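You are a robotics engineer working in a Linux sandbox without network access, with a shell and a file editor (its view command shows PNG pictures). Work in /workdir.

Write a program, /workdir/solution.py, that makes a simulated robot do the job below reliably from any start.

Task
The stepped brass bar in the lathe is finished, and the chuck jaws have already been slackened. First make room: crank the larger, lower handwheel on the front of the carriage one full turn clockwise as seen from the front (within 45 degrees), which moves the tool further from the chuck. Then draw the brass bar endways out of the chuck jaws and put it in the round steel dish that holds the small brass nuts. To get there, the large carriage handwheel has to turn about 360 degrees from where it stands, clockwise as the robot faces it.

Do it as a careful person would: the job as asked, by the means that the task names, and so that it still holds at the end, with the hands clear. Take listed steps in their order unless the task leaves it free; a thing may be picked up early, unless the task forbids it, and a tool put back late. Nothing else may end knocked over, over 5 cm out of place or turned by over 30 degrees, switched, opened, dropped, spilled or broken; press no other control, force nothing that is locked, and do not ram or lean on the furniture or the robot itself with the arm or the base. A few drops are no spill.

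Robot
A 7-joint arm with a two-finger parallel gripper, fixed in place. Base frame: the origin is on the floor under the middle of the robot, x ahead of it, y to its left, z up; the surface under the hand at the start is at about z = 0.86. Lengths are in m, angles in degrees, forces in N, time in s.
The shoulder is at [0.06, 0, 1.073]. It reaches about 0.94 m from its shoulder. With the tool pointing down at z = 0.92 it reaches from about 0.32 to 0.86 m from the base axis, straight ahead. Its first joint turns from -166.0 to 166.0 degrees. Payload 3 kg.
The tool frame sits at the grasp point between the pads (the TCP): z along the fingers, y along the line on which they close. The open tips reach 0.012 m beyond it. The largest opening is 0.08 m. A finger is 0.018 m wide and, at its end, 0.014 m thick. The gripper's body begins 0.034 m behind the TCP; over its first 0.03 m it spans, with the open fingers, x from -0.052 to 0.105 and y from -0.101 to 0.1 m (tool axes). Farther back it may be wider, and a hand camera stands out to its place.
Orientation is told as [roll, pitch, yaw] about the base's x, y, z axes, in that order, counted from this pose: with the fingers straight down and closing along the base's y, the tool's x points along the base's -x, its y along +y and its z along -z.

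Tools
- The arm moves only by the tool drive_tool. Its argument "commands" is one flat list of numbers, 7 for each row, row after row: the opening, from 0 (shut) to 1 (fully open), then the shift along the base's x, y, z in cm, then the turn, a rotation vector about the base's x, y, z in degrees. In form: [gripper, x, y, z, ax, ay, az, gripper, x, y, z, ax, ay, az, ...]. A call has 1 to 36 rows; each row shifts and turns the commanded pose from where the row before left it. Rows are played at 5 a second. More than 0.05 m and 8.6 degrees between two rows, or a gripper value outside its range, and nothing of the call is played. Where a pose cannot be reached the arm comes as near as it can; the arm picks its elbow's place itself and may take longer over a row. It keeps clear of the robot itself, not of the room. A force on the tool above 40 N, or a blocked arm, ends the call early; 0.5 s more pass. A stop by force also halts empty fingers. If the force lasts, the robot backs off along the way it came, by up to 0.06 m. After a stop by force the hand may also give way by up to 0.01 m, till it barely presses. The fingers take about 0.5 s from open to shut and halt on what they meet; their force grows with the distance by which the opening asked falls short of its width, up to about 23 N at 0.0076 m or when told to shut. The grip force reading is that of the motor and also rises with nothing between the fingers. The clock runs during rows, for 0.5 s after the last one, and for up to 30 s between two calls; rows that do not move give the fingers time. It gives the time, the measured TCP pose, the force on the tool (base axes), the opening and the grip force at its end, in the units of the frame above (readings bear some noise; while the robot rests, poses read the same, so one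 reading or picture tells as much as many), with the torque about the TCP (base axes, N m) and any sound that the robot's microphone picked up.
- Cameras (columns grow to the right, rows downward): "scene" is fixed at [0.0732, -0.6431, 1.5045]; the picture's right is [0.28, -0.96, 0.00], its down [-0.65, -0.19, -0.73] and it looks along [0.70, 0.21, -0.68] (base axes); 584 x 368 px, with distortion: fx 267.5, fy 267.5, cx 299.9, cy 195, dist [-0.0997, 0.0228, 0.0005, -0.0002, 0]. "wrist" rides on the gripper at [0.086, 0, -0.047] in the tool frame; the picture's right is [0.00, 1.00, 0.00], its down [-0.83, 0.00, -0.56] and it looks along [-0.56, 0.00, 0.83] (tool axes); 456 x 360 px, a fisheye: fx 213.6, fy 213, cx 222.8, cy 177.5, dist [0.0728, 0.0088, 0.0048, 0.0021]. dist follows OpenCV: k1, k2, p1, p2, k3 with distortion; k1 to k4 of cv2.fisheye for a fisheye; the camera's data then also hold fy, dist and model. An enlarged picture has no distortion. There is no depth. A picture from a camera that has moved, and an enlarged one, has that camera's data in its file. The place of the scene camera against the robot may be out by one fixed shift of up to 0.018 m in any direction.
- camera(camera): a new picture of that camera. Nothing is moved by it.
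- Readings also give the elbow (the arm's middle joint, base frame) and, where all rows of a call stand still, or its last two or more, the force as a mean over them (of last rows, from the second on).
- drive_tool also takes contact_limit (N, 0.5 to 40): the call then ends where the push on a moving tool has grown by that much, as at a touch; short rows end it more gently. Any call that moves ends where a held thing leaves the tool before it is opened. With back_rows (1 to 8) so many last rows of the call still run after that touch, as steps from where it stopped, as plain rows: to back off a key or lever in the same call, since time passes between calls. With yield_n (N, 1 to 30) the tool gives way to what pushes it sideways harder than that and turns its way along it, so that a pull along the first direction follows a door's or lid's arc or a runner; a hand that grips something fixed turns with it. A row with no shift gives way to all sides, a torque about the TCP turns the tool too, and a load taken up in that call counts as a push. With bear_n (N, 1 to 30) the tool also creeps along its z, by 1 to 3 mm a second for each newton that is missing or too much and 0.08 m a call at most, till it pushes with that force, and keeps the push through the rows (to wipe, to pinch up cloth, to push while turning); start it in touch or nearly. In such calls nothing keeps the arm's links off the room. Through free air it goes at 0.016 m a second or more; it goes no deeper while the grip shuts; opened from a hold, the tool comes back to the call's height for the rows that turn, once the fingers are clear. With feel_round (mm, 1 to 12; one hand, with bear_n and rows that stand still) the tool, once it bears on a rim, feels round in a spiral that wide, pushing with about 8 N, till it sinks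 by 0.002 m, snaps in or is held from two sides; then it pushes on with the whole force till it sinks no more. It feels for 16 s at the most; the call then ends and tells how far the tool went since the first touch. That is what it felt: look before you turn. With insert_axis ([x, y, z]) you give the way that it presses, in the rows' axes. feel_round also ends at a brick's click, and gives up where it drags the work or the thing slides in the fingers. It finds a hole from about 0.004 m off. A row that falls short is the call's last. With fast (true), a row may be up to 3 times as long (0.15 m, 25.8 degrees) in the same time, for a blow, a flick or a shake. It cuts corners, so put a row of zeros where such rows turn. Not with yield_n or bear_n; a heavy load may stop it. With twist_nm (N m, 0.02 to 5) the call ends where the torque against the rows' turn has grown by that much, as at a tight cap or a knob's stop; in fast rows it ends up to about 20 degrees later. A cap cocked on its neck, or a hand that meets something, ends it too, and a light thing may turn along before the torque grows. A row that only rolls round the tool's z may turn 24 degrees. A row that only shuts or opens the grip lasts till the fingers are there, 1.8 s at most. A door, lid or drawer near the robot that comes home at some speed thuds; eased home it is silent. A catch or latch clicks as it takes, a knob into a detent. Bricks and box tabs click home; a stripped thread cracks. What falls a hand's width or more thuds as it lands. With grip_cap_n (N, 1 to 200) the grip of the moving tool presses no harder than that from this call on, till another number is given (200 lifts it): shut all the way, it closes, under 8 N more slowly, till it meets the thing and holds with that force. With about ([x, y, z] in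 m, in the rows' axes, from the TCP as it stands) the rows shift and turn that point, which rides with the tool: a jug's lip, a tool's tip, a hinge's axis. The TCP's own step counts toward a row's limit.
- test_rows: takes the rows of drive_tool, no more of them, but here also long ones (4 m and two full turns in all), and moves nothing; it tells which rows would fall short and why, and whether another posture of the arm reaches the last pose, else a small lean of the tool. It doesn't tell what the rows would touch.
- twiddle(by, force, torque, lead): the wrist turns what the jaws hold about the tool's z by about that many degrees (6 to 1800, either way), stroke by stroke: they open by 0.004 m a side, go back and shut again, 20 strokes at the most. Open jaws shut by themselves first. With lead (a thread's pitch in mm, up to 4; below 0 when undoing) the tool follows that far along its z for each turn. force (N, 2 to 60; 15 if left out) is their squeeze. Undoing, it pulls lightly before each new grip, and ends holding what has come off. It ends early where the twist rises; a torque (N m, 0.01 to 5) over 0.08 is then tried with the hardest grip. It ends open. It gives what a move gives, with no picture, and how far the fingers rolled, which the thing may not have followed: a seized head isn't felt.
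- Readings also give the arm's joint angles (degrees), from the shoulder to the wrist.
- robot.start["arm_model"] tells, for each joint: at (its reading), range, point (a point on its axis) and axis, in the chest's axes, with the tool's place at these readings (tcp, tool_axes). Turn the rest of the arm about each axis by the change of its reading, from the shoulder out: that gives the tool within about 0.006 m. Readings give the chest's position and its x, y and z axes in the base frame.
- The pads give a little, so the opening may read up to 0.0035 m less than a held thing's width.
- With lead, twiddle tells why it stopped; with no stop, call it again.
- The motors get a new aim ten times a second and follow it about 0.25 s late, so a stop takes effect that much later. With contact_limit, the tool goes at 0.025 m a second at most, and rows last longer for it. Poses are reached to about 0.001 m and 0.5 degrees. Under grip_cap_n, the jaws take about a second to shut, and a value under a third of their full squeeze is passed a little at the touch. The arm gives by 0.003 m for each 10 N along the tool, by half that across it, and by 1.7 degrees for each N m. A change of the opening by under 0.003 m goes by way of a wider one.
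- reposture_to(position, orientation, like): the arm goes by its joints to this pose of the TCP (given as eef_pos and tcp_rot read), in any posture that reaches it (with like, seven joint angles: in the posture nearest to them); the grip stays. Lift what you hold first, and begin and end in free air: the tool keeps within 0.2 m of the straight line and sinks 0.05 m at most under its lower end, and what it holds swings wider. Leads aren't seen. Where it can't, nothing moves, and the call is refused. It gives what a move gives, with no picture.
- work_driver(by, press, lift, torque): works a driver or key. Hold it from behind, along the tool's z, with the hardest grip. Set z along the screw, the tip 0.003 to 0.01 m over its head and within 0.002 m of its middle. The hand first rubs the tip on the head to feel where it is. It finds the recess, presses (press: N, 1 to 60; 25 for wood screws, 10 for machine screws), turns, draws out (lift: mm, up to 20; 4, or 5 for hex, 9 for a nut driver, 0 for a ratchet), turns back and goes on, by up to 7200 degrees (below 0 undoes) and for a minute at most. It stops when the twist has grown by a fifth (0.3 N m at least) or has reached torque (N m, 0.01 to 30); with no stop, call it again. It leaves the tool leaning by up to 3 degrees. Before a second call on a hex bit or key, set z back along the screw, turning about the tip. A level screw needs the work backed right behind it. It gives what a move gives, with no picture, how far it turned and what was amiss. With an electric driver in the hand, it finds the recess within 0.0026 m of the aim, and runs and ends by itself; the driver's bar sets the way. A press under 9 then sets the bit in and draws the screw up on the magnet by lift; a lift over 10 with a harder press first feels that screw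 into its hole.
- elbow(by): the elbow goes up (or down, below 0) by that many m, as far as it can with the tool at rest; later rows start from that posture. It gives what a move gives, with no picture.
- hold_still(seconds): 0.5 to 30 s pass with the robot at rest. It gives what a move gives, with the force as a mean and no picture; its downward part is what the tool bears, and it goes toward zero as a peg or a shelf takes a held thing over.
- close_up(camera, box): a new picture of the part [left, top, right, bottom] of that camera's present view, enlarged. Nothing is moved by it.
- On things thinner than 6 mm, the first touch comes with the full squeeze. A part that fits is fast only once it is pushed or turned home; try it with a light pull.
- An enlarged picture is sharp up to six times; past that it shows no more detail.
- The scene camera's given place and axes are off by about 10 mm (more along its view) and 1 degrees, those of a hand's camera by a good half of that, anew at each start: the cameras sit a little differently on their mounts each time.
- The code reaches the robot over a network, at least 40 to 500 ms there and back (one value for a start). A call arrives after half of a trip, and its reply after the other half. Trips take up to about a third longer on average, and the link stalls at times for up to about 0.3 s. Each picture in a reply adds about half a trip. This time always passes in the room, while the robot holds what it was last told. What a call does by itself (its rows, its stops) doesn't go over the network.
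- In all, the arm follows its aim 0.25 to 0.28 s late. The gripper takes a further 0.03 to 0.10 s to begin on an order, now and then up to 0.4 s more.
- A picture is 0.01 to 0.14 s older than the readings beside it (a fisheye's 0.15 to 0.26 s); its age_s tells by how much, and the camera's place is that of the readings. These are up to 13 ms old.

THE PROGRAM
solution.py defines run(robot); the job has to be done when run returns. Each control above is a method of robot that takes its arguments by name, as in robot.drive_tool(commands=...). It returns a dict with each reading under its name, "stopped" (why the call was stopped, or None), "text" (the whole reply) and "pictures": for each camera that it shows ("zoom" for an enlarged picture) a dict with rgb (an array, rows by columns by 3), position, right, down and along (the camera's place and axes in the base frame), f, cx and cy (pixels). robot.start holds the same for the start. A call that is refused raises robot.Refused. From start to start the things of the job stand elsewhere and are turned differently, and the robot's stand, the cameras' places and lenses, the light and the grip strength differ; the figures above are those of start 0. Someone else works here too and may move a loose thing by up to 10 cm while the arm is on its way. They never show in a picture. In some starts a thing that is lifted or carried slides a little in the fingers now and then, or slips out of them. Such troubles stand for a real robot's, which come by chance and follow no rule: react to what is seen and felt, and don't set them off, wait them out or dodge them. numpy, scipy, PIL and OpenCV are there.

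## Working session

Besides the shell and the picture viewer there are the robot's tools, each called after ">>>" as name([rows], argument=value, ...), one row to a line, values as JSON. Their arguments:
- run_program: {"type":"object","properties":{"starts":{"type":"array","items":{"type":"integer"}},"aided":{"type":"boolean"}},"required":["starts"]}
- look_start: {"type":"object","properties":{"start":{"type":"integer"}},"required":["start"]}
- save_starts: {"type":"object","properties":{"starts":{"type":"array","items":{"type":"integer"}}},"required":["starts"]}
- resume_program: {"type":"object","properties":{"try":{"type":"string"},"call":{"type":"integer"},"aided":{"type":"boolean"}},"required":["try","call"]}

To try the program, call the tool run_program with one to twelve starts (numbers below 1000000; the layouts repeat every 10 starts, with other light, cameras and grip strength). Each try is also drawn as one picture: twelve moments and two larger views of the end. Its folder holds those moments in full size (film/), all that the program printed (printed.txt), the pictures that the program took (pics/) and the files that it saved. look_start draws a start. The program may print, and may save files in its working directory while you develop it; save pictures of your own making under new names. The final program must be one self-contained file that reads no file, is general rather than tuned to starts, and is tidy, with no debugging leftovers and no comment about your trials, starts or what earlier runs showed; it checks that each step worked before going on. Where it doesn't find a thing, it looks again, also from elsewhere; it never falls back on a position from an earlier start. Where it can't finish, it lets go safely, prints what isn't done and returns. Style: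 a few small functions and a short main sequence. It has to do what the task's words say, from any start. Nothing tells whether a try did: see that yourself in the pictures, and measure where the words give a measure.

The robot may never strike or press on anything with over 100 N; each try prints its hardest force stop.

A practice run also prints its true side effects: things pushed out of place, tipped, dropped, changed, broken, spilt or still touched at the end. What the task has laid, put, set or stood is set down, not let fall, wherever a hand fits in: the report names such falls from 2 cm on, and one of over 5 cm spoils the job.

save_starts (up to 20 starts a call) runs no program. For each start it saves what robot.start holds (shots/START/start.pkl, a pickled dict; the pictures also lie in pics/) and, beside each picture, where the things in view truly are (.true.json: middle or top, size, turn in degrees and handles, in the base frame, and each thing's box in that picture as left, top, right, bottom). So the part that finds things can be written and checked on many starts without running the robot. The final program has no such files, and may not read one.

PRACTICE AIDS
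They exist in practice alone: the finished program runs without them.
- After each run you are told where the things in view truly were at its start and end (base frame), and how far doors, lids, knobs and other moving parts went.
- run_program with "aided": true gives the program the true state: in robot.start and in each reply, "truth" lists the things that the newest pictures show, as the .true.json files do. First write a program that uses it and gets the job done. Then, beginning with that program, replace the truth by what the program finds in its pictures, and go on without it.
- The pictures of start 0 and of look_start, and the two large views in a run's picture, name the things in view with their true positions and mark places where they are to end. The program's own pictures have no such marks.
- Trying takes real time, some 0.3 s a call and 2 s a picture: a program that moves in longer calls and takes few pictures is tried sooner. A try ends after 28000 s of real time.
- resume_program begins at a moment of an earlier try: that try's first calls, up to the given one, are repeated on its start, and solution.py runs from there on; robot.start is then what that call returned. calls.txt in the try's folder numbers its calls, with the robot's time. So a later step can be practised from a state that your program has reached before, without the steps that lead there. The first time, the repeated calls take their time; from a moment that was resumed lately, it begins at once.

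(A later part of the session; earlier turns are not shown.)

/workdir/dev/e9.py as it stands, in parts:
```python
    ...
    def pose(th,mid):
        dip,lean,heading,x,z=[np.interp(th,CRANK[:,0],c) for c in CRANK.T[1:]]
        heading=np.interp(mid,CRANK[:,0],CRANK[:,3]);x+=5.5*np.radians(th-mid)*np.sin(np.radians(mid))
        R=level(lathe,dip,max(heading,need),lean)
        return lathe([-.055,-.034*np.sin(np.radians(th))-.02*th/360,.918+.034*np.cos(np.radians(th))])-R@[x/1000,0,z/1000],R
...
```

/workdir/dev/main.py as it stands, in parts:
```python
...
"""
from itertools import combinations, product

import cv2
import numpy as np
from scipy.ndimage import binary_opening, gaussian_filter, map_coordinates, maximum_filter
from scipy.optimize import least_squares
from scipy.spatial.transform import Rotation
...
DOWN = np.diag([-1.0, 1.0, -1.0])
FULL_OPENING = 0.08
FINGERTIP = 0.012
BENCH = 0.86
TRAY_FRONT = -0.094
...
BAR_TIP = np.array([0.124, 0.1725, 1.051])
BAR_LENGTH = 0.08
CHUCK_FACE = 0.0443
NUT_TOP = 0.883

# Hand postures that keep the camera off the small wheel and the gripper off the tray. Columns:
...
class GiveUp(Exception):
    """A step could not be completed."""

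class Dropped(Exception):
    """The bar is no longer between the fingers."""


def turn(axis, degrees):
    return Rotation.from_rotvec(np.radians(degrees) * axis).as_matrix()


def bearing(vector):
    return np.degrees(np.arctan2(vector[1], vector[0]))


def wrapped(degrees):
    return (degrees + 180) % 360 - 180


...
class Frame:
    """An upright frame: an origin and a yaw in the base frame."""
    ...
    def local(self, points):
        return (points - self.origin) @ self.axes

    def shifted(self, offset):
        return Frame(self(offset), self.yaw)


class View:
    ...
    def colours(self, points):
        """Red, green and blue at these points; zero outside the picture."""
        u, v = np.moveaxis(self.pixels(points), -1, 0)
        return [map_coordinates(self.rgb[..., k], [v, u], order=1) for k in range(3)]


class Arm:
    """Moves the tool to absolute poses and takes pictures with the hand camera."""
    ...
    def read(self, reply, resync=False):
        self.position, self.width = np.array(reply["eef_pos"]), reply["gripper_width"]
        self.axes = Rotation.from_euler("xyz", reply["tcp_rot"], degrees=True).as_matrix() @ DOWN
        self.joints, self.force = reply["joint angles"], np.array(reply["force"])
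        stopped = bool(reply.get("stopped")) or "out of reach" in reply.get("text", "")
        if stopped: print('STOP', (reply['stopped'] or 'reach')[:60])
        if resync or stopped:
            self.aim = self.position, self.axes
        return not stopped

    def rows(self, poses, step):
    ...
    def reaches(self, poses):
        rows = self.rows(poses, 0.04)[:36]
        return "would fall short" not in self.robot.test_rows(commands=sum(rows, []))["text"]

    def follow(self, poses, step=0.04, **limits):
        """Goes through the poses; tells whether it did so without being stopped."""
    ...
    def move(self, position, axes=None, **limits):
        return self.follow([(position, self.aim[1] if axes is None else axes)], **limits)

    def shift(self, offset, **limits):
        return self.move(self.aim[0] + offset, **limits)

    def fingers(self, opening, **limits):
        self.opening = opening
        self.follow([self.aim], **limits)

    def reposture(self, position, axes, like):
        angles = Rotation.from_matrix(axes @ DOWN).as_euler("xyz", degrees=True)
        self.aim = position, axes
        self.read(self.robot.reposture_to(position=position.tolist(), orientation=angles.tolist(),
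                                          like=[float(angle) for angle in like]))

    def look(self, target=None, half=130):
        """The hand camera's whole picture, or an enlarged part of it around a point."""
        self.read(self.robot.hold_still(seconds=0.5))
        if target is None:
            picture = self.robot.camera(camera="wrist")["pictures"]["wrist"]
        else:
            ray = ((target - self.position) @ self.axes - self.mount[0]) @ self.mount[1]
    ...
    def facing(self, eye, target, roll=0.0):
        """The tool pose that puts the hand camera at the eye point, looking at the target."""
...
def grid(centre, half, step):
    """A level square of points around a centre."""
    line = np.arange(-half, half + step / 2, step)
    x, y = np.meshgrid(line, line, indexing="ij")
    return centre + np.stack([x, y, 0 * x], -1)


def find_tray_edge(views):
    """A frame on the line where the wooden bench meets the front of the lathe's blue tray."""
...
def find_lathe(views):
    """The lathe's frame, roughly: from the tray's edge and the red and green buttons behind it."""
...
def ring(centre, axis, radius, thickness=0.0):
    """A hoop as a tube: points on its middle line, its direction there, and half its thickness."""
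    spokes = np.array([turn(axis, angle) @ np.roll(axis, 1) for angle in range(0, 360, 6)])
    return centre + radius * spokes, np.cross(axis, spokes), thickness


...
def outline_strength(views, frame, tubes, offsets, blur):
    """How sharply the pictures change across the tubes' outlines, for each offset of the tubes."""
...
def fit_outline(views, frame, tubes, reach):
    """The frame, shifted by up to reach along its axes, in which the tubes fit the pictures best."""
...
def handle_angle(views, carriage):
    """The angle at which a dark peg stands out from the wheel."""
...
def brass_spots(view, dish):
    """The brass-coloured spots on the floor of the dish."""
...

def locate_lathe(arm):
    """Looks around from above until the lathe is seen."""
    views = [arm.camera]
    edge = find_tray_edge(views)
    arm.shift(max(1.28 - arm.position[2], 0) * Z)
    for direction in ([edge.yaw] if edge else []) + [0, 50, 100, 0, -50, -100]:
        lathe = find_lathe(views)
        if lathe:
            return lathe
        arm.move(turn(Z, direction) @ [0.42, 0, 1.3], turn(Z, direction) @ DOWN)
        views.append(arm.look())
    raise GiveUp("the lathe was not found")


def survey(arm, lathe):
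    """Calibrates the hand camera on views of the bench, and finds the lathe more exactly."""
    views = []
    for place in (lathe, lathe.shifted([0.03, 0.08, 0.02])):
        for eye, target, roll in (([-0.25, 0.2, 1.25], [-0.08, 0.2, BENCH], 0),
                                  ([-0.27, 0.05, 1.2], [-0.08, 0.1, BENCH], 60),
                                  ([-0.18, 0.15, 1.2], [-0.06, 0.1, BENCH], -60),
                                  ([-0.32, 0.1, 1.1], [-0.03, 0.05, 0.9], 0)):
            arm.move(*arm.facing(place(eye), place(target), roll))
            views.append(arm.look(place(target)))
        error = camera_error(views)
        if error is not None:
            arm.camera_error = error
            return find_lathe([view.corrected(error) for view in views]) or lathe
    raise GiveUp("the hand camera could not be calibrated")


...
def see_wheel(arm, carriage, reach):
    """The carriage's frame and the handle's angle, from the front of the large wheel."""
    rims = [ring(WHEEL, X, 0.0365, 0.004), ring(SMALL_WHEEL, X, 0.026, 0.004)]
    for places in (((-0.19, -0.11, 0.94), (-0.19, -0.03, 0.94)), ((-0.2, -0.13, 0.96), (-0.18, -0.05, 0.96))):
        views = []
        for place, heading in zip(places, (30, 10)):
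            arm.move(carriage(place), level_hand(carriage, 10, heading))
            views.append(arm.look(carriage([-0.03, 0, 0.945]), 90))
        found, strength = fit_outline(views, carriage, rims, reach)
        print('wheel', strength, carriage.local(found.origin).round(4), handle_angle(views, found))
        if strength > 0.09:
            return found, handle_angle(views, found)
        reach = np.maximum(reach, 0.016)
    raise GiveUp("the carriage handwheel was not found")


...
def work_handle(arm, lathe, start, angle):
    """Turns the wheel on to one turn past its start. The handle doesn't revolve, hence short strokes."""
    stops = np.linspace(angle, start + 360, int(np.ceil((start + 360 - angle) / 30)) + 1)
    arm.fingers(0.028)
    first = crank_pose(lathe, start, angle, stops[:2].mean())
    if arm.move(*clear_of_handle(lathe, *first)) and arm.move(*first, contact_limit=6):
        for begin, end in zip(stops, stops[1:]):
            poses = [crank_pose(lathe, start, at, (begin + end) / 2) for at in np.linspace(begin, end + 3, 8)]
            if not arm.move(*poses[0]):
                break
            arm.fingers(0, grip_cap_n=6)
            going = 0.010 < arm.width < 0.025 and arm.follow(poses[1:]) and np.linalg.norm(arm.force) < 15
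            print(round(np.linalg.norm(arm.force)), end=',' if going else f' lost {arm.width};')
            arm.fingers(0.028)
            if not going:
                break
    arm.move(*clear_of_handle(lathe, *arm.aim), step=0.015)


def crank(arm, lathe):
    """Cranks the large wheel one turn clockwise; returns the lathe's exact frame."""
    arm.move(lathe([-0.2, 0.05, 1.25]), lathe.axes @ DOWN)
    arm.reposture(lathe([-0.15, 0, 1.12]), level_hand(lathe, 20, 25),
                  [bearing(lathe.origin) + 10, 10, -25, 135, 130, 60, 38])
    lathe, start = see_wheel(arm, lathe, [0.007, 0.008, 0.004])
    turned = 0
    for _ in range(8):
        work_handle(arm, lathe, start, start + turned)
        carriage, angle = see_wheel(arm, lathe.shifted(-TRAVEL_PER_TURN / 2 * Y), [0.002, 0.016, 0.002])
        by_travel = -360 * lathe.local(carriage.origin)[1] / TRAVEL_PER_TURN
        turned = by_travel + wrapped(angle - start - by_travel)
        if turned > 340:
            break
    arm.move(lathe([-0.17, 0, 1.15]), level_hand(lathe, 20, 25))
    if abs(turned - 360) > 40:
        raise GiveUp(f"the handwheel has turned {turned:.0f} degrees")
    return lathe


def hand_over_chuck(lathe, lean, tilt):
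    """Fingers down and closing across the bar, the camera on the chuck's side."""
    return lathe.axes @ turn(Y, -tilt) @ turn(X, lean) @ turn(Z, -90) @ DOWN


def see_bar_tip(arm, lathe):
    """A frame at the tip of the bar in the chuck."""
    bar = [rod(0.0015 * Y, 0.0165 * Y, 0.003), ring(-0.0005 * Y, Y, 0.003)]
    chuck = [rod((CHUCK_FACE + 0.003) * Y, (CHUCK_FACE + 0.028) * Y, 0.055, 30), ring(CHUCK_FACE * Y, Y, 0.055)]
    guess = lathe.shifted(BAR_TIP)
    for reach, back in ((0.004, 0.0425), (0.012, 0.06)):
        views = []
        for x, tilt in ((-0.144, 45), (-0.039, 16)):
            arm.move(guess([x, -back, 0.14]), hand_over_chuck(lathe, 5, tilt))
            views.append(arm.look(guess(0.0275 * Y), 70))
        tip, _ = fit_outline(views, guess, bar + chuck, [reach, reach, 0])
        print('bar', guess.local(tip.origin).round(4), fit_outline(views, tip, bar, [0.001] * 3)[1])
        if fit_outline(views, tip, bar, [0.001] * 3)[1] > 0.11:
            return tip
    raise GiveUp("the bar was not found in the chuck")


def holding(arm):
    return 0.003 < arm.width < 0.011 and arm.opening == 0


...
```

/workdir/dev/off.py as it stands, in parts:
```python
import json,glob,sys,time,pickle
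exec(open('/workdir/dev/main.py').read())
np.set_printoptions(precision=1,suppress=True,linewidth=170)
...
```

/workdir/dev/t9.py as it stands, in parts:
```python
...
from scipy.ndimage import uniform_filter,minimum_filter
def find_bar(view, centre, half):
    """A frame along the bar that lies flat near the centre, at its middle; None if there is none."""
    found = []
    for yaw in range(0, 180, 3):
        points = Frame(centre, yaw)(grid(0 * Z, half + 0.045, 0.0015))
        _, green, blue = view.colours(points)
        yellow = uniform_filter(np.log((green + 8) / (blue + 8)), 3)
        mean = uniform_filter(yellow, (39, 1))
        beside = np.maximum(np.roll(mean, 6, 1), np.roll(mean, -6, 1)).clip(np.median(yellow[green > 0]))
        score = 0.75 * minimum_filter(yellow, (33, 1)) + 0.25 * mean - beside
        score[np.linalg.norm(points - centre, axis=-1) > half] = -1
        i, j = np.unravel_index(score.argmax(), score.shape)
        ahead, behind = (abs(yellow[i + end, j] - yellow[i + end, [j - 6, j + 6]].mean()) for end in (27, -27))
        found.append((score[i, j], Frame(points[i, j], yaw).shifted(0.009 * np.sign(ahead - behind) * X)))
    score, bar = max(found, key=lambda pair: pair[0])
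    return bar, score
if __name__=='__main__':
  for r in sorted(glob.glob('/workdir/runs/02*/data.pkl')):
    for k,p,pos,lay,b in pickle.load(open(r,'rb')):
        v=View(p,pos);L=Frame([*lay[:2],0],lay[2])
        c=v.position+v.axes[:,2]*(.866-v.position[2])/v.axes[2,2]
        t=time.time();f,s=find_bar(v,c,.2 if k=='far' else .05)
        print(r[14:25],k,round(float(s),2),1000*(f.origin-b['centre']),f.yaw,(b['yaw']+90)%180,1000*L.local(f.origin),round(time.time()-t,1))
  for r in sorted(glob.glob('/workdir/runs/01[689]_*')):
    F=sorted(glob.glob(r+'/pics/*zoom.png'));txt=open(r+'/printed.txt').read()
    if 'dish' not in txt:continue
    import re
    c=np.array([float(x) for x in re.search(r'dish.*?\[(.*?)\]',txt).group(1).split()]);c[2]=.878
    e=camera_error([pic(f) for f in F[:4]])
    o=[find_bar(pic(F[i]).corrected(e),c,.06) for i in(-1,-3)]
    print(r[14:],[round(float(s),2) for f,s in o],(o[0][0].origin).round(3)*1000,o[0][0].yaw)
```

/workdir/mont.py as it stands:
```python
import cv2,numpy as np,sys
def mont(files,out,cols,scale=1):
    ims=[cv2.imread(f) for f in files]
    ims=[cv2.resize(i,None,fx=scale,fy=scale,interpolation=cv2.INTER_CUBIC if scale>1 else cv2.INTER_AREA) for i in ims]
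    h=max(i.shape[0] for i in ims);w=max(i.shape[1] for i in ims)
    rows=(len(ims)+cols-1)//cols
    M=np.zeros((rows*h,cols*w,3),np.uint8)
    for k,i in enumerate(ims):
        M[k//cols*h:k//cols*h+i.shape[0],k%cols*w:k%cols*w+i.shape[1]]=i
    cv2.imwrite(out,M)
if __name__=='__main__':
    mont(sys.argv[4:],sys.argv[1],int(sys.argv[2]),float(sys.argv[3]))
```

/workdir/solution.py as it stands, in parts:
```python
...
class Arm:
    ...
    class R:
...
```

```bash
cd /workdir && python3 --version && cp dev/main.py dev/v2.py && python3 - <<'EOF'
s=open('dev/main.py').read()
def rep(a,b):
    global s
    assert s.count(a)==1,(a,s.count(a))
    s=s.replace(a,b)
rep("from itertools import combinations, product\n","from contextlib import suppress\nfrom itertools import combinations, product\n")
rep("from scipy.ndimage import binary_opening, gaussian_filter, map_coordinates, maximum_filter\n",
    "from scipy import ndimage\n")
for n in("binary_opening","gaussian_filter","map_coordinates","maximum_filter"):
    s=s.replace(n+"(","ndimage."+n+"(")
rep("BAR_LENGTH = 0.08\n","")
rep("NUT_TOP = 0.883\n","DISH_RIM = 0.901\nDISH_RADIUS = 0.0735\nNUT_TOP = 0.883\n")
rep('''class Dropped(Exception):''','''class Dropped(GiveUp):''')
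rep('''        stopped = bool(reply.get("stopped")) or "out of reach" in reply.get("text", "")
        if stopped: print('STOP', (reply['stopped'] or 'reach')[:60])
        if resync or stopped:
            self.aim = self.position, self.axes
        return not stopped
''','''        self.stopped = bool(reply.get("stopped"))
        arrived = not self.stopped and "out of reach" not in reply.get("text", "")
        if resync or not arrived:
            self.aim = self.position, self.axes
        return arrived
''')
rep('''    def shift(self, offset, **limits):
        return self.move(self.aim[0] + offset, **limits)
''','''    def travel(self, position, axes=None, **limits):
        """A move through free air, which nothing may stop."""
        self.move(position, axes, **limits)
        if self.stopped:
            raise GiveUp("the arm was stopped on its way")
''')
rep('''        self.follow([self.aim], **limits)
''','''        self.follow([self.aim], **limits)

    def holds_bar(self):
        return self.opening == 0 and 0.003 < self.width < 0.013

    def carry(self, position, axes=None, **limits):
        """A move during which shut fingers must keep the bar; tells whether it arrived."""
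        arrived = self.move(position, axes, **limits)
        if self.opening == 0 and not arrived:
            self.fingers(0)
        if self.opening == 0 and not self.holds_bar():
            raise Dropped("the bar is not between the fingers")
        return arrived
''')
a=s.index("def locate_lathe(arm):");b=s.index("def survey(")
s=s[:a]+'''def find_bar(view, centre, half):
    """A frame along the bar that lies near the centre: a strip yellower than its surroundings."""
    found = []
    for yaw in range(0, 180, 3):
        points = Frame(centre, yaw)(grid(0 * Z, half + 0.045, 0.0015))
        _, green, blue = view.colours(points)
        yellow = ndimage.uniform_filter(np.log((green + 8) / (blue + 8)), 3)
        mean = ndimage.uniform_filter(yellow, (39, 1))
        beside = np.maximum(np.roll(mean, 6, 1), np.roll(mean, -6, 1)).clip(np.median(yellow))
        score = 0.75 * ndimage.minimum_filter(yellow, (33, 1)) + 0.25 * mean - beside
        score[np.linalg.norm(points - centre, axis=-1) > half] = -np.inf
        i, j = np.unravel_index(score.argmax(), score.shape)
        ahead, behind = (abs(row[j] - row[[j - 6, j + 6]].mean()) for row in yellow[[i + 27, i - 27]])
        towards_grey_end = np.sign(ahead - behind) * X
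        found.append((score[i, j], Frame(points[i, j], yaw).shifted(0.009 * towards_grey_end)))
    score, bar = max(found, key=lambda pair: pair[0])
    return bar if score > 0.09 else None


def locate_lathe(arm):
    """Looks around from above until the lathe is seen."""
    views = [arm.camera]
    edge, lathe = find_tray_edge(views), find_lathe(views)
    directions = ([edge.yaw] if edge else []) + [0, 50, 100, 0, -50, -100]
    arm.travel(np.r_[arm.position[:2], max(arm.position[2], 1.28)])
    while lathe is None:
        if not directions:
            raise GiveUp("the lathe was not found")
        heading = turn(Z, directions.pop(0))
        arm.travel(heading @ [0.42, 0, 1.3], heading @ DOWN)
        views.append(arm.look())
        lathe = find_lathe(views)
    return lathe


'''+s[b:]
rep("arm.move(*arm.facing(place(eye)","arm.travel(*arm.facing(place(eye)")
rep("            arm.move(carriage(place), level","            arm.travel(carriage(place), level")
rep("        print('wheel', strength, carriage.local(found.origin).round(4), handle_angle(views, found))\n","")
rep("""            print(round(np.linalg.norm(arm.force)), end=',' if going else f' lost {arm.width};')\n""","")
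rep("    arm.move(lathe([-0.2, 0.05, 1.25])","    arm.travel(lathe([-0.2, 0.05, 1.25])")
rep("    arm.move(lathe([-0.17, 0, 1.15])","    arm.travel(lathe([-0.17, 0, 1.15])")
rep("            arm.move(guess([x","            arm.travel(guess([x")
rep("        print('bar', guess.local(tip.origin).round(4), fit_outline(views, tip, bar, [0.001] * 3)[1])\n","")
a=s.index("def holding(arm):")
s=s[:a]+'''def pull_bar(arm, grip, axes, offset):
    """Grips the bar and pulls it by the offset, giving way to side loads where it catches."""
    arm.fingers(0.022)
    if not any(arm.move(grip, axes, contact_limit=5) for _ in range(2)):
        raise GiveUp("the fingers met something on their way to the bar")
    arm.fingers(0, grip_cap_n=200)
    for _ in range(8):
        give = np.clip(0.0004 * arm.force @ axes[:, 1], -0.002, 0.002) * axes[:, 1]
        arm.carry(arm.aim[0] + give)
        side = np.cross(offset, np.cross(arm.aim[0] - grip, offset)) / (offset @ offset)
        if arm.carry(grip + side + offset, contact_limit=20):
            return
    arm.move(grip, contact_limit=20)
    arm.fingers(0.022)
    raise GiveUp("the bar is stuck in the chuck")


def draw_bar(arm, lathe):
    """Draws the bar part way by its free end, then all the way with a grip at its middle."""
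    direction, axes = bearing(lathe(BAR_TIP)), hand_over_chuck(lathe, 10, 16)
    arm.reposture(lathe([-0.05, 0.1, 1.25]), axes, [direction, 10, 0, 95, 5, 65, direction - lathe.yaw + 85])
    arm.fingers(0.03)
    grip = see_bar_tip(arm, lathe)(0.0135 * Y) - 0.005 * axes[:, 2]
    arm.travel(grip - 0.05 * axes[:, 2], axes)
    for length in (0.026, 0.036):
        pull_bar(arm, grip, axes, -length * lathe.axes @ Y)


def withdraw(arm, lathe):
    """Takes the hand straight up, then out in front of the lathe."""
    x, y, _ = lathe.local(arm.aim[0])
    for place in (lathe([x, y, 1.105]), lathe([min(x, -0.15), y, 1.105])):
        if not any(arm.carry(place) or not arm.stopped for _ in range(2)):
            raise GiveUp("the hand could not be withdrawn")


def dish_rim():
    return [ring(DISH_RIM * Z, Z, DISH_RADIUS, 0.0008)]


def see_dish(arm, lathe):
    """The dish's frame and the spots that its nuts take up."""
    offsets = np.array(list(product(np.arange(-0.44, -0.145, 0.005), np.arange(-0.3, 0.3, 0.005), [0])))
    for y in (0.3, 0.1, 0.45, -0.1):
        arm.carry(lathe([-0.26, y, 1.14]), lathe.axes @ DOWN)
        strength = outline_strength([arm.look()], lathe.shifted(y * Y), dish_rim(), offsets, 0.005)
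        dish = lathe.shifted(y * Y + offsets[strength.argmax()])
        arm.carry(dish([0.045, 0, 1.045]))
        view = arm.look(dish(NUT_TOP * Z), 110)
        dish, strength = fit_outline([view], dish, dish_rim(), [0.01, 0.01, 0])
        nuts = brass_spots(view, dish)
        if strength > 0.09 and 200 < len(nuts) < 2000:
            return dish, nuts
    raise GiveUp("the dish with the nuts was not found")


def release_pose(arm, dish, nuts):
    """The tool's pose that lays the bar beside the nuts, with the fingertips just above them."""
    poses = []
    for yaw, side, lean in product(range(-100, 101, 4), (-1, 1), (0, 10, 20)):
        chord = Frame(dish.origin, bearing(dish.origin) + yaw)
        taken = (side * chord.local(nuts)[:, 1]).max()
        distance = np.clip(taken + 0.01, 0.025, 0.039)
        position = chord([0, side * distance, NUT_TOP + 0.0015 + FINGERTIP])
        merit = min(distance - taken, 0.0095) - taken / 4 - lean / 5000 + np.hypot(*position[:2]) / 200
        poses.append((merit, position, chord.axes @ turn(Y, lean) @ DOWN))
    for _, position, axes in sorted(poses, key=lambda pose: -pose[0]):
        if arm.reaches([(position + 0.05 * Z, axes), (position, axes)]):
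            return position, axes
    raise GiveUp("the dish is out of reach")


def lay_in_dish(arm, lathe):
    """Lowers the bar into the dish, after a last look that the dish still stands there."""
    for touch in (3, 5, 7, 9, 11):
        withdraw(arm, lathe)
        dish, nuts = see_dish(arm, lathe)
        position, axes = release_pose(arm, dish, nuts)
        if not arm.carry(position + 0.05 * Z, axes):
            continue
        again, strength = fit_outline([arm.look(dish(NUT_TOP * Z))], dish, dish_rim(), [0.008, 0.008, 0])
        if strength > 0.08 and np.linalg.norm(again.origin - dish.origin) < 0.005:
            arm.carry(position, contact_limit=touch)
            if arm.position[2] < position[2] + 0.008:
                arm.fingers(0.014)
                arm.travel(arm.aim[0] + 0.04 * Z, step=0.01)
                return
    raise GiveUp("the bar could not be lowered into the dish")


def see_bar(arm, lathe):
    """Searches the bench, from where the hand is, for the bar that has left it."""
    here = lathe.local(arm.position)[1]
    for y in sorted((-0.1, 0.1, 0.3, 0.5), key=lambda y: abs(y - here)):
        spot = lathe([-0.21, y, BENCH + 0.006])
        arm.travel(*arm.facing(lathe([-0.27, y, 1.2]), spot))
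        bar = find_bar(arm.look(spot), spot, 0.21)
        if bar:
            arm.travel(*arm.facing(bar.origin + lathe.axes @ [-0.07, 0, 0.26], bar.origin))
            bar = find_bar(arm.look(bar.origin, 80), bar.origin, 0.04)
        if bar:
            return bar
    raise GiveUp("the bar was not found in the dish or on the bench")


def has_room(lathe, position, axes):
    """Whether the hand, lowered here, keeps clear of the carriage, bed, headstock and isolator."""
    outline = [*product((-0.03, 0.03), (-0.1, 0, 0.1), [0]), (-0.055, 0, 0), (0.12, 0, 0)]
    x, y, _ = lathe.local(position + np.array(outline) @ axes.T).T
    front = np.interp(y, [0.05, 0.07, 0.25, 0.27, 0.54, 0.56], [-0.1, 0, 0, -0.045, -0.045, -0.16])
    return (x < front).all()


def pick_up(arm, lathe, bar):
    """Grips the bar where it lies on the bench or on the tray."""
    floor = BENCH + (0.002 if lathe.local(bar.origin)[0] > TRAY_FRONT else 0)
    grip, outward = np.r_[bar.origin[:2], floor + 0.002 + FINGERTIP], bearing(bar.origin)
    for yaw in sorted(wrapped(bar.yaw - outward + np.array([0, 180])), key=abs):
        axes = turn(Z, outward + yaw) @ DOWN
        above = np.r_[grip[:2], arm.aim[0][2]]
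        if abs(yaw) < 130 and has_room(lathe, grip, axes) and arm.reaches([(above, axes), (grip, axes)]):
            arm.fingers(0.026)
            arm.travel(above, axes)
            arm.travel(grip + 0.06 * Z)
            arm.move(grip, contact_limit=3)
            arm.fingers(0)
            return
    raise GiveUp("the bar has fallen where the hand has no room")


def deliver(arm, lathe):
    """Lays the bar in the dish and sees that it lies there; a fallen bar is picked up again."""
    for _ in range(5):
        with suppress(Dropped):
            lay_in_dish(arm, lathe)
        arm.fingers(FULL_OPENING)
        withdraw(arm, lathe)
        dish, _ = see_dish(arm, lathe)
        bar = see_bar(arm, lathe)
        if np.linalg.norm(dish.local(bar.origin)[:2]) < DISH_RADIUS - 0.01:
            return
        pick_up(arm, lathe, bar)
    raise GiveUp("the bar did not stay in the fingers")


def let_go(arm, lathe):
    """Sets a held bar down on the free bench, opens the fingers and lifts the hand."""
    if arm.holds_bar():
        with suppress(GiveUp):
            withdraw(arm, lathe)
            arm.travel(lathe([-0.21, 0.02, 1.0]), lathe.axes @ DOWN)
            arm.move(lathe([-0.21, 0.02, BENCH + 0.004 + FINGERTIP]), contact_limit=3)
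    arm.fingers(0.03)
    arm.move(arm.aim[0] + 0.08 * Z, contact_limit=5)


def run(robot):
    arm, lathe = Arm(robot), None
    to_do = ["crank the handwheel one turn", "draw the bar out of the chuck", "lay the bar in the dish"]
    try:
        lathe = crank(arm, survey(arm, locate_lathe(arm)))
        to_do.pop(0)
        draw_bar(arm, lathe)
        to_do.pop(0)
        deliver(arm, lathe)
    except (GiveUp, robot.Refused) as trouble:
        let_go(arm, lathe)
        print(f"Not done: {'; '.join(to_do)}. Reason: {trouble}.")
'''
open('dev/main.py','w').write(s)
EOF
cat > dev/dbg.py <<'EOF'

# ---- dev only: tracing
def _trace(name,fmt):
    f=globals()[name]
    def g(*a,**k):
        r=f(*a,**k);print(name,fmt(r,*a),end=' | ');return r
    globals()[name]=g
_fr=lambda f:None if f is None else (np.round(f.origin,3).tolist(),round(float(f.yaw)))
_trace('see_wheel',lambda r,*a:r[1])
_trace('see_dish',lambda r,*a:(_fr(r[0])[0][:2],len(r[1])))
_trace('find_bar',lambda r,*a:_fr(r))
_trace('pull_bar',lambda r,arm,*a:arm.width)
_trace('pick_up',lambda r,arm,*a:(arm.width,arm.position[2]))
_trace('lay_in_dish',lambda r,*a:'')
_read=Arm.read
def _r(self,reply,resync=False):
    ok=_read(self,reply,resync)
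    if not ok:print('STOP',(reply.get('stopped') or 'reach')[15:60],end=' | ')
    return ok
Arm.read=_r
EOF
cat dev/main.py dev/dbg.py > solution.py; python3 -m pyflakes dev/main.py; awk 'length>115' dev/main.py
```

```text
Python 3.13.15
python3.13: No module named pyflakes
```

>>> run_program(starts=[46,42])

```text
start 46: the program ran to its end; ended at 183 s after 130 calls; force stops 0; side effects: none; picture: runs/026_start46/film.png
truly, at the start (base frame, m): large carriage handwheel middle [0.666, -0.289, 0.92], turned to 1890.0 degrees (shut 0.0, open 360.0); stepped brass bar middle [0.81, -0.077, 1.051], turned 0.0 degrees; steel parts dish middle [0.385, 0.002, 0.881], turned -20.0 degrees; spare union nut middle [0.401, 0.022, 0.878], turned 3.0 degrees; spare union nut middle [0.37, 0.023, 0.878], turned 26.0 degrees; spare union nut middle [0.409, -0.007, 0.878], turned -20.0 degrees; spare union nut middle [0.36, -0.005, 0.878], turned 49.0 degrees; spare union nut middle [0.384, -0.024, 0.878], turned 72.0 degrees; direction switch middle [0.672, 0.065, 0.985], turned to 45.0 degrees (shut -45.0, open 45.0); speed dial middle [0.673, 0.142, 0.987], turned to 40.0 degrees (shut -120.0, open 120.0); red stop button middle [0.673, 0.068, 0.932], slid to -0.0 (shut 0.0, open 0.005); green start button middle [0.674, 0.148, 0.932], slid to -0.0 (shut 0.0, open 0.005); black rubber mat middle [0.816, 0.101, 1.127], turned -90.0 degrees; chuck jaw middle [0.788, -0.075, 1.045], slid to 0.0008 (shut -0.001, open 0.009); lathe chuck middle [0.809, -0.038, 1.052], turned to -0.0 degrees (shut 0.0, open 360.0)
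truly, at the end (base frame, m): large carriage handwheel middle [0.666, -0.309, 0.92], turned to 2253.1 degrees (shut 0.0, open 360.0); stepped brass bar middle [0.425, 0.011, 0.878], turned 14.0 degrees; steel parts dish middle [0.385, 0.002, 0.881], turned -20.0 degrees; spare union nut middle [0.398, 0.022, 0.878], turned 2.0 degrees; spare union nut middle [0.409, -0.007, 0.878], turned -19.0 degrees; spare union nut middle [0.37, 0.023, 0.878], turned 26.0 degrees; spare union nut middle [0.384, -0.024, 0.878], turned 72.0 degrees; spare union nut middle [0.36, -0.005, 0.878], turned 49.0 degrees; direction switch middle [0.672, 0.065, 0.985], turned to 45.0 degrees (shut -45.0, open 45.0); red stop button middle [0.673, 0.068, 0.932], slid to -0.0 (shut 0.0, open 0.005); speed dial middle [0.673, 0.142, 0.987], turned to 40.0 degrees (shut -120.0, open 120.0); green start button middle [0.674, 0.148, 0.932], slid to -0.0 (shut 0.0, open 0.005); chuck jaw middle [0.788, -0.075, 1.045], slid to 0.0008 (shut -0.001, open 0.009); red isolator switch middle [0.59, 0.344, 0.93], turned to 90.0 degrees (shut 0.0, open 90.0); lathe chuck middle [0.809, -0.038, 1.052], turned to -0.0 degrees (shut 0.0, open 360.0); cross slide handwheel middle [0.632, -0.324, 0.998], turned to 0.2 degrees (shut 0.0, open 360.0)
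truly, parts that move: large carriage handwheel turns from 0 (shut) to 360 (open) degrees: 1890 at the start, 1889 to 2253.1 on the way, 2253.1 at the end; direction switch turns from -45 (shut) to 45 (open) degrees: 45 at the start, 45 to 45 on the way, 45 at the end; speed dial turns from -120 (shut) to 120 (open) degrees: 40 at the start, 40 to 40 on the way, 40 at the end; red stop button slides from 0 (shut) to 5 (open) mm: -0 at the start, -0 to -0 on the way, -0 at the end; green start button slides from 0 (shut) to 5 (open) mm: -0 at the start, -0 to -0 on the way, -0 at the end; chuck jaw slides from -1 (shut) to 9 (open) mm: 0.8 at the start, 0.8 to 0.8 on the way, 0.8 at the end; lathe chuck turns from 0 (shut) to 360 (open) degrees: -0 at the start, -0 to -0 on the way, -0 at the end; tool post lever turns from 0 (shut) to 90 (open) degrees: 0 at the start, 0 to 0 on the way, 0 at the end
see_wheel 0 | see_wheel 2 | pull_bar 0.0074 | pull_bar 0.007 | see_dish ([0.386, 0.002], 777) | STOP 2: the force on the tool changed by as much a | lay_in_dish  | see_dish ([0.386, 0.002], 1265) | find_bar ([0.426, 0.013, 0.866], 105) | find_bar ([0.427, 0.011, 0.866], 105) |

start 42: the program ran to its end; ended at 202 s after 137 calls; force stops 0; side effects: none; picture: runs/026_start42/film.png
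truly, at the start (base frame, m): large carriage handwheel middle [0.64, 0.231, 0.92], turned to 1890.0 degrees (shut 0.0, open 360.0); stepped brass bar middle [0.592, 0.483, 1.051], turned 45.0 degrees; steel parts dish middle [0.296, 0.218, 0.881], turned -35.0 degrees; tool post lever middle [0.673, 0.278, 1.101], turned to 0.0 degrees (shut 0.0, open 90.0); cross slide handwheel middle [0.626, 0.197, 0.998], turned to 0.0 degrees (shut 0.0, open 360.0); swarf-covered tool holder middle [0.67, 0.335, 1.073], turned -45.0 degrees; top slide middle [0.703, 0.282, 1.038], slid to -0.0 (shut -0.008, open 0.03); small top slide handwheel middle [0.782, 0.203, 1.033], turned to 0.0 degrees (shut 0.0, open 360.0); cross slide middle [0.719, 0.286, 1.004], slid to 0.0 (shut -0.02, open 0.012); feed lever middle [0.704, 0.172, 0.93], turned to 0.0 degrees (shut 0.0, open 50.0); tailstock quill middle [0.832, 0.243, 1.052], slid to 0.0 (shut 0.0, open 0.036); spare union nut middle [0.317, 0.203, 0.878], turned -35.0 degrees; chuck jaw middle [0.574, 0.469, 1.045], slid to 0.0008 (shut -0.001, open 0.009); spare union nut middle [0.316, 0.233, 0.878], turned -12.0 degrees; lathe carriage middle [0.746, 0.299, 0.967], slid to 0.105 (shut -0.024, open 0.13); spare union nut middle [0.288, 0.193, 0.878], turned 57.0 degrees
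truly, at the end (base frame, m): large carriage handwheel middle [0.654, 0.217, 0.92], turned to 2251.7 degrees (shut 0.0, open 360.0); stepped brass bar middle [0.308, 0.178, 0.878], turned 106.0 degrees; steel parts dish middle [0.296, 0.218, 0.881], turned -35.0 degrees; red isolator switch middle [0.139, 0.625, 0.93], turned to 90.0 degrees (shut 0.0, open 90.0); chuck key middle [0.049, 0.698, 0.866], turned 137.0 degrees; belt door middle [0.37, 0.711, 1.015], turned to 0.0 degrees (shut 0.0, open 88.0); speed dial middle [0.34, 0.541, 0.987], turned to 40.0 degrees (shut -120.0, open 120.0); clean spare tool holder middle [-0.003, 0.76, 0.897], turned -35.0 degrees; green start button middle [0.336, 0.546, 0.932], slid to -0.0 (shut 0.0, open 0.005); direction switch middle [0.394, 0.486, 0.985], turned to 45.0 degrees (shut -45.0, open 45.0); black rubber mat middle [0.47, 0.613, 1.127], turned -45.0 degrees; emery stick middle [0.018, 0.866, 0.863], turned -41.0 degrees; hexagon brass bar middle [-0.068, 0.803, 0.864], turned 130.0 degrees; swarf brush middle [0.212, 0.877, 0.868], turned 35.0 degrees; red stop button middle [0.392, 0.488, 0.932], slid to -0.0 (shut 0.0, open 0.005); hex key middle [0.124, 0.909, 0.863], turned 50.0 degrees
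truly, parts that move: large carriage handwheel turns from 0 (shut) to 360 (open) degrees: 1890 at the start, 1889.7 to 2251.7 on the way, 2251.7 at the end; tool post lever turns from 0 (shut) to 90 (open) degrees: 0 at the start, 0 to 0 on the way, 0 at the end; cross slide handwheel turns from 0 (shut) to 360 (open) degrees: 0 at the start, 0 to 0.2 on the way, 0.2 at the end; top slide slides from -8 (shut) to 30 (open) mm: -0 at the start, -0 to -0 on the way, -0 at the end; small top slide handwheel turns from 0 (shut) to 360 (open) degrees: 0 at the start, 0 to 0 on the way, 0 at the end; cross slide slides from -20 (shut) to 12 (open) mm: 0 at the start, 0 to 0 on the way, 0 at the end; feed lever turns from 0 (shut) to 50 (open) degrees: 0 at the start, 0 to 0.1 on the way, 0.1 at the end; tailstock quill slides from 0 (shut) to 36 (open) mm: 0 at the start, 0 to 0 on the way, 0 at the end
see_wheel 0 | see_wheel 2 | pull_bar 0.0069 | pull_bar 0.0072 | see_dish ([0.296, 0.216], 761) | lay_in_dish  | see_dish ([0.296, 0.216], 1035) | find_bar None | find_bar None | find_bar ([0.124, 0.653, 0.866], 153) | find_bar ([0.136, 0.654, 0.866], 63) | Not done: lay the bar in the dish. Reason: the bar has fallen where the hand has no room.
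```

```bash
cd /workdir && python3 mont.py /tmp/a.png 4 0.75 $(ls runs/026_start42/pics/*zoom.png | tail -6) $(ls runs/026_start46/pics/*zoom.png | tail -4 | sed -n '1p;2p')
```

```text
(no output)
```

View /tmp/a.png

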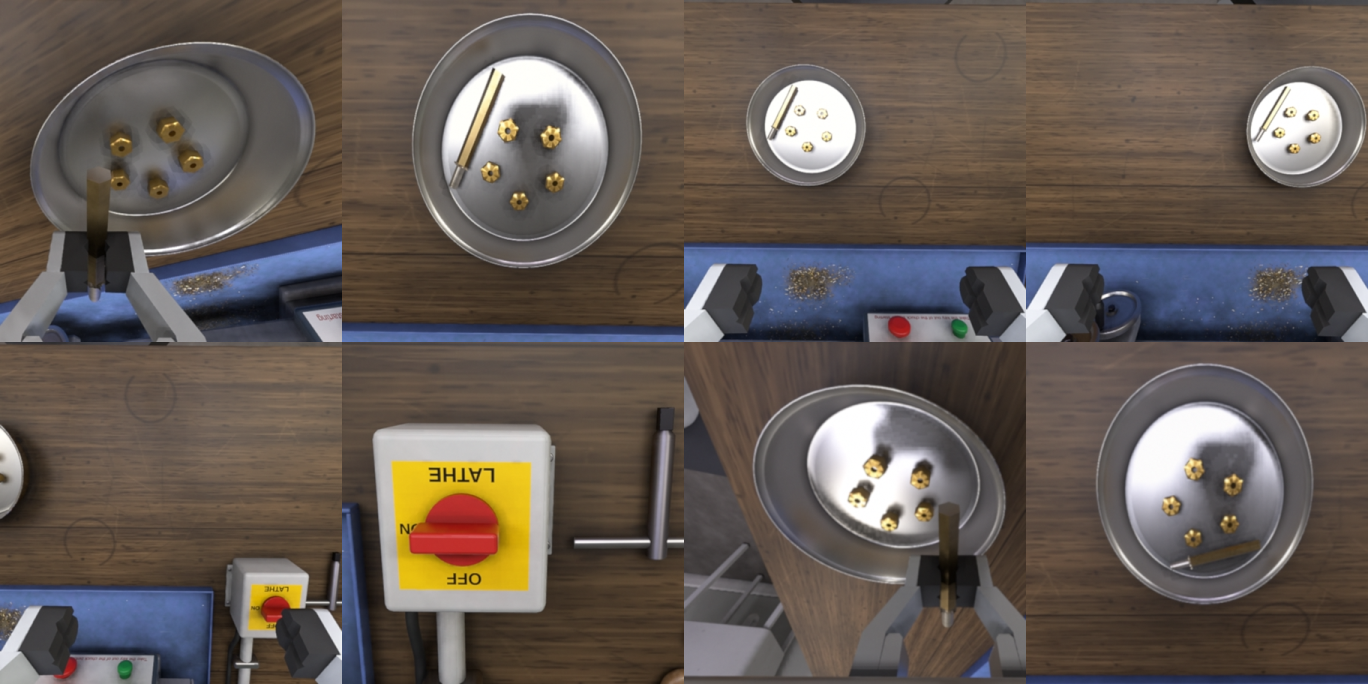

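```bash
cd /workdir && python3 - <<'EOF'
s=open('dev/main.py').read()
def rep(a,b):
    global s
    assert s.count(a)==1,(a,s.count(a))
    s=s.replace(a,b)
a=s.index("def pull_bar(");b=s.index("def withdraw(")
s=s[:a]+'''def pull_bar(arm, grip, goal):
    """Grips the bar and pulls it to the goal, giving way to side loads where it catches."""
    arm.fingers(0.022)
    if not any(arm.move(grip, contact_limit=5) for _ in range(2)):
        raise GiveUp("the fingers met something on their way to the bar")
    arm.fingers(0, grip_cap_n=200)
    for _ in range(8):
        give = np.clip(0.0004 * arm.force @ arm.axes[:, 1], -0.002, 0.002) * arm.axes[:, 1]
        goal = goal + give
        arm.carry(arm.aim[0] + give)
        if arm.carry(goal, contact_limit=20):
            return
    arm.move(grip, contact_limit=20)
    arm.fingers(0.022)
    raise GiveUp("the bar is stuck in the chuck")


def draw_bar(arm, lathe):
    """Draws the bar part way by its free end, then all the way with a grip at its middle."""
    direction, axes = bearing(lathe(BAR_TIP)), hand_over_chuck(lathe, 10, 16)
    arm.reposture(lathe([-0.05, 0.1, 1.25]), axes, [direction, 10, 0, 95, 5, 65, direction - lathe.yaw + 85])
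    for _ in range(3):
        arm.fingers(0.03)
        grip = see_bar_tip(arm, lathe).shifted(0.0135 * Y - 0.005 * axes[:, 2] @ lathe.axes)
        arm.travel(grip.origin - 0.05 * axes[:, 2], axes)
        with suppress(Dropped):
            pull_bar(arm, grip.origin, grip(-0.026 * Y))
            break
    else:
        raise GiveUp("the fingers got no hold on the bar")
    pull_bar(arm, grip.origin, grip(-0.046 * Y))


'''+s[b:]
rep('''    """The dish's frame and the spots that its nuts take up."""''','''    """The dish's frame and a close view of it."""''')
rep('''        nuts = brass_spots(view, dish)
        if strength > 0.09 and 200 < len(nuts) < 2000:
            return dish, nuts
''','''        if strength > 0.09 and 200 < len(brass_spots(view, dish)) < 2000:
            return dish, view
''')
rep('''        position = chord([0, side * distance, NUT_TOP + 0.0015 + FINGERTIP])
''','''        position = chord([0, side * distance, NUT_TOP + 0.002 + FINGERTIP + 0.0001 * lean])
''')
rep('''        dish, nuts = see_dish(arm, lathe)
        position, axes = release_pose(arm, dish, nuts)
''','''        dish, view = see_dish(arm, lathe)
        position, axes = release_pose(arm, dish, brass_spots(view, dish))
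''')
rep('''            arm.carry(position, contact_limit=touch)
            if arm.position[2] < position[2] + 0.008:
''','''            if not arm.carry(position, contact_limit=touch):
                arm.carry(arm.aim[0] + 0.002 * Z)
            if arm.position[2] < position[2] + 0.01:
''')
rep("sorted((-0.1, 0.1, 0.3, 0.5), key","sorted((-0.1, 0.15, 0.4), key")
rep('''        dish, _ = see_dish(arm, lathe)
        bar = see_bar(arm, lathe)
''','''        dish, view = see_dish(arm, lathe)
        bar = find_bar(view, dish((NUT_TOP - 0.005) * Z), 0.06) or search_bench(arm, lathe)
''')
rep("def see_bar(arm, lathe):","def search_bench(arm, lathe):")
rep('''"""Searches the bench, from where the hand is, for the bar that has left it."""''','''"""Looks for the fallen bar on the bench and the tray, nearest to the hand first."""''')
open('dev/main.py','w').write(s)
EOF
cat > dev/inj.py <<'EOF'

# ---- dev only: lets the bar fall part way through the n-th carrying move after the draw
PLAN={}
_draw=draw_bar
def draw_bar(arm,lathe):
    _draw(arm,lathe)
    key=(round(lathe.origin[0],1),round(lathe.origin[1],1))
    plan=dict(PLAN.get(key,PLAN.get(None,{})));count=[0];carry=arm.carry
    def c(position,axes=None,**k):
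        if arm.opening==0 and arm.holds_bar():
            count[0]+=1
            if count[0] in plan:
                f=plan[count[0]];p,R=arm.aim
                R2=R if axes is None else Rotation.from_rotvec(f*Rotation.from_matrix(axes@R.T).as_rotvec()).as_matrix()@R
                arm.move(p+f*(position-p),R2);arm.fingers(.02);arm.fingers(0)
                print('DROP at',np.round(lathe.local(arm.position),2),end=' | ')
                return carry(arm.aim[0])
        return carry(position,axes,**k)
    arm.carry=c
EOF
(cat dev/main.py dev/dbg.py dev/inj.py; echo "PLAN={None:{3:.3},(.6,-.3):{2:.9},(.4,-.7):{3:.1},(.4,.5):{4:.5}}") > solution.py
```

```text
(no output)
```

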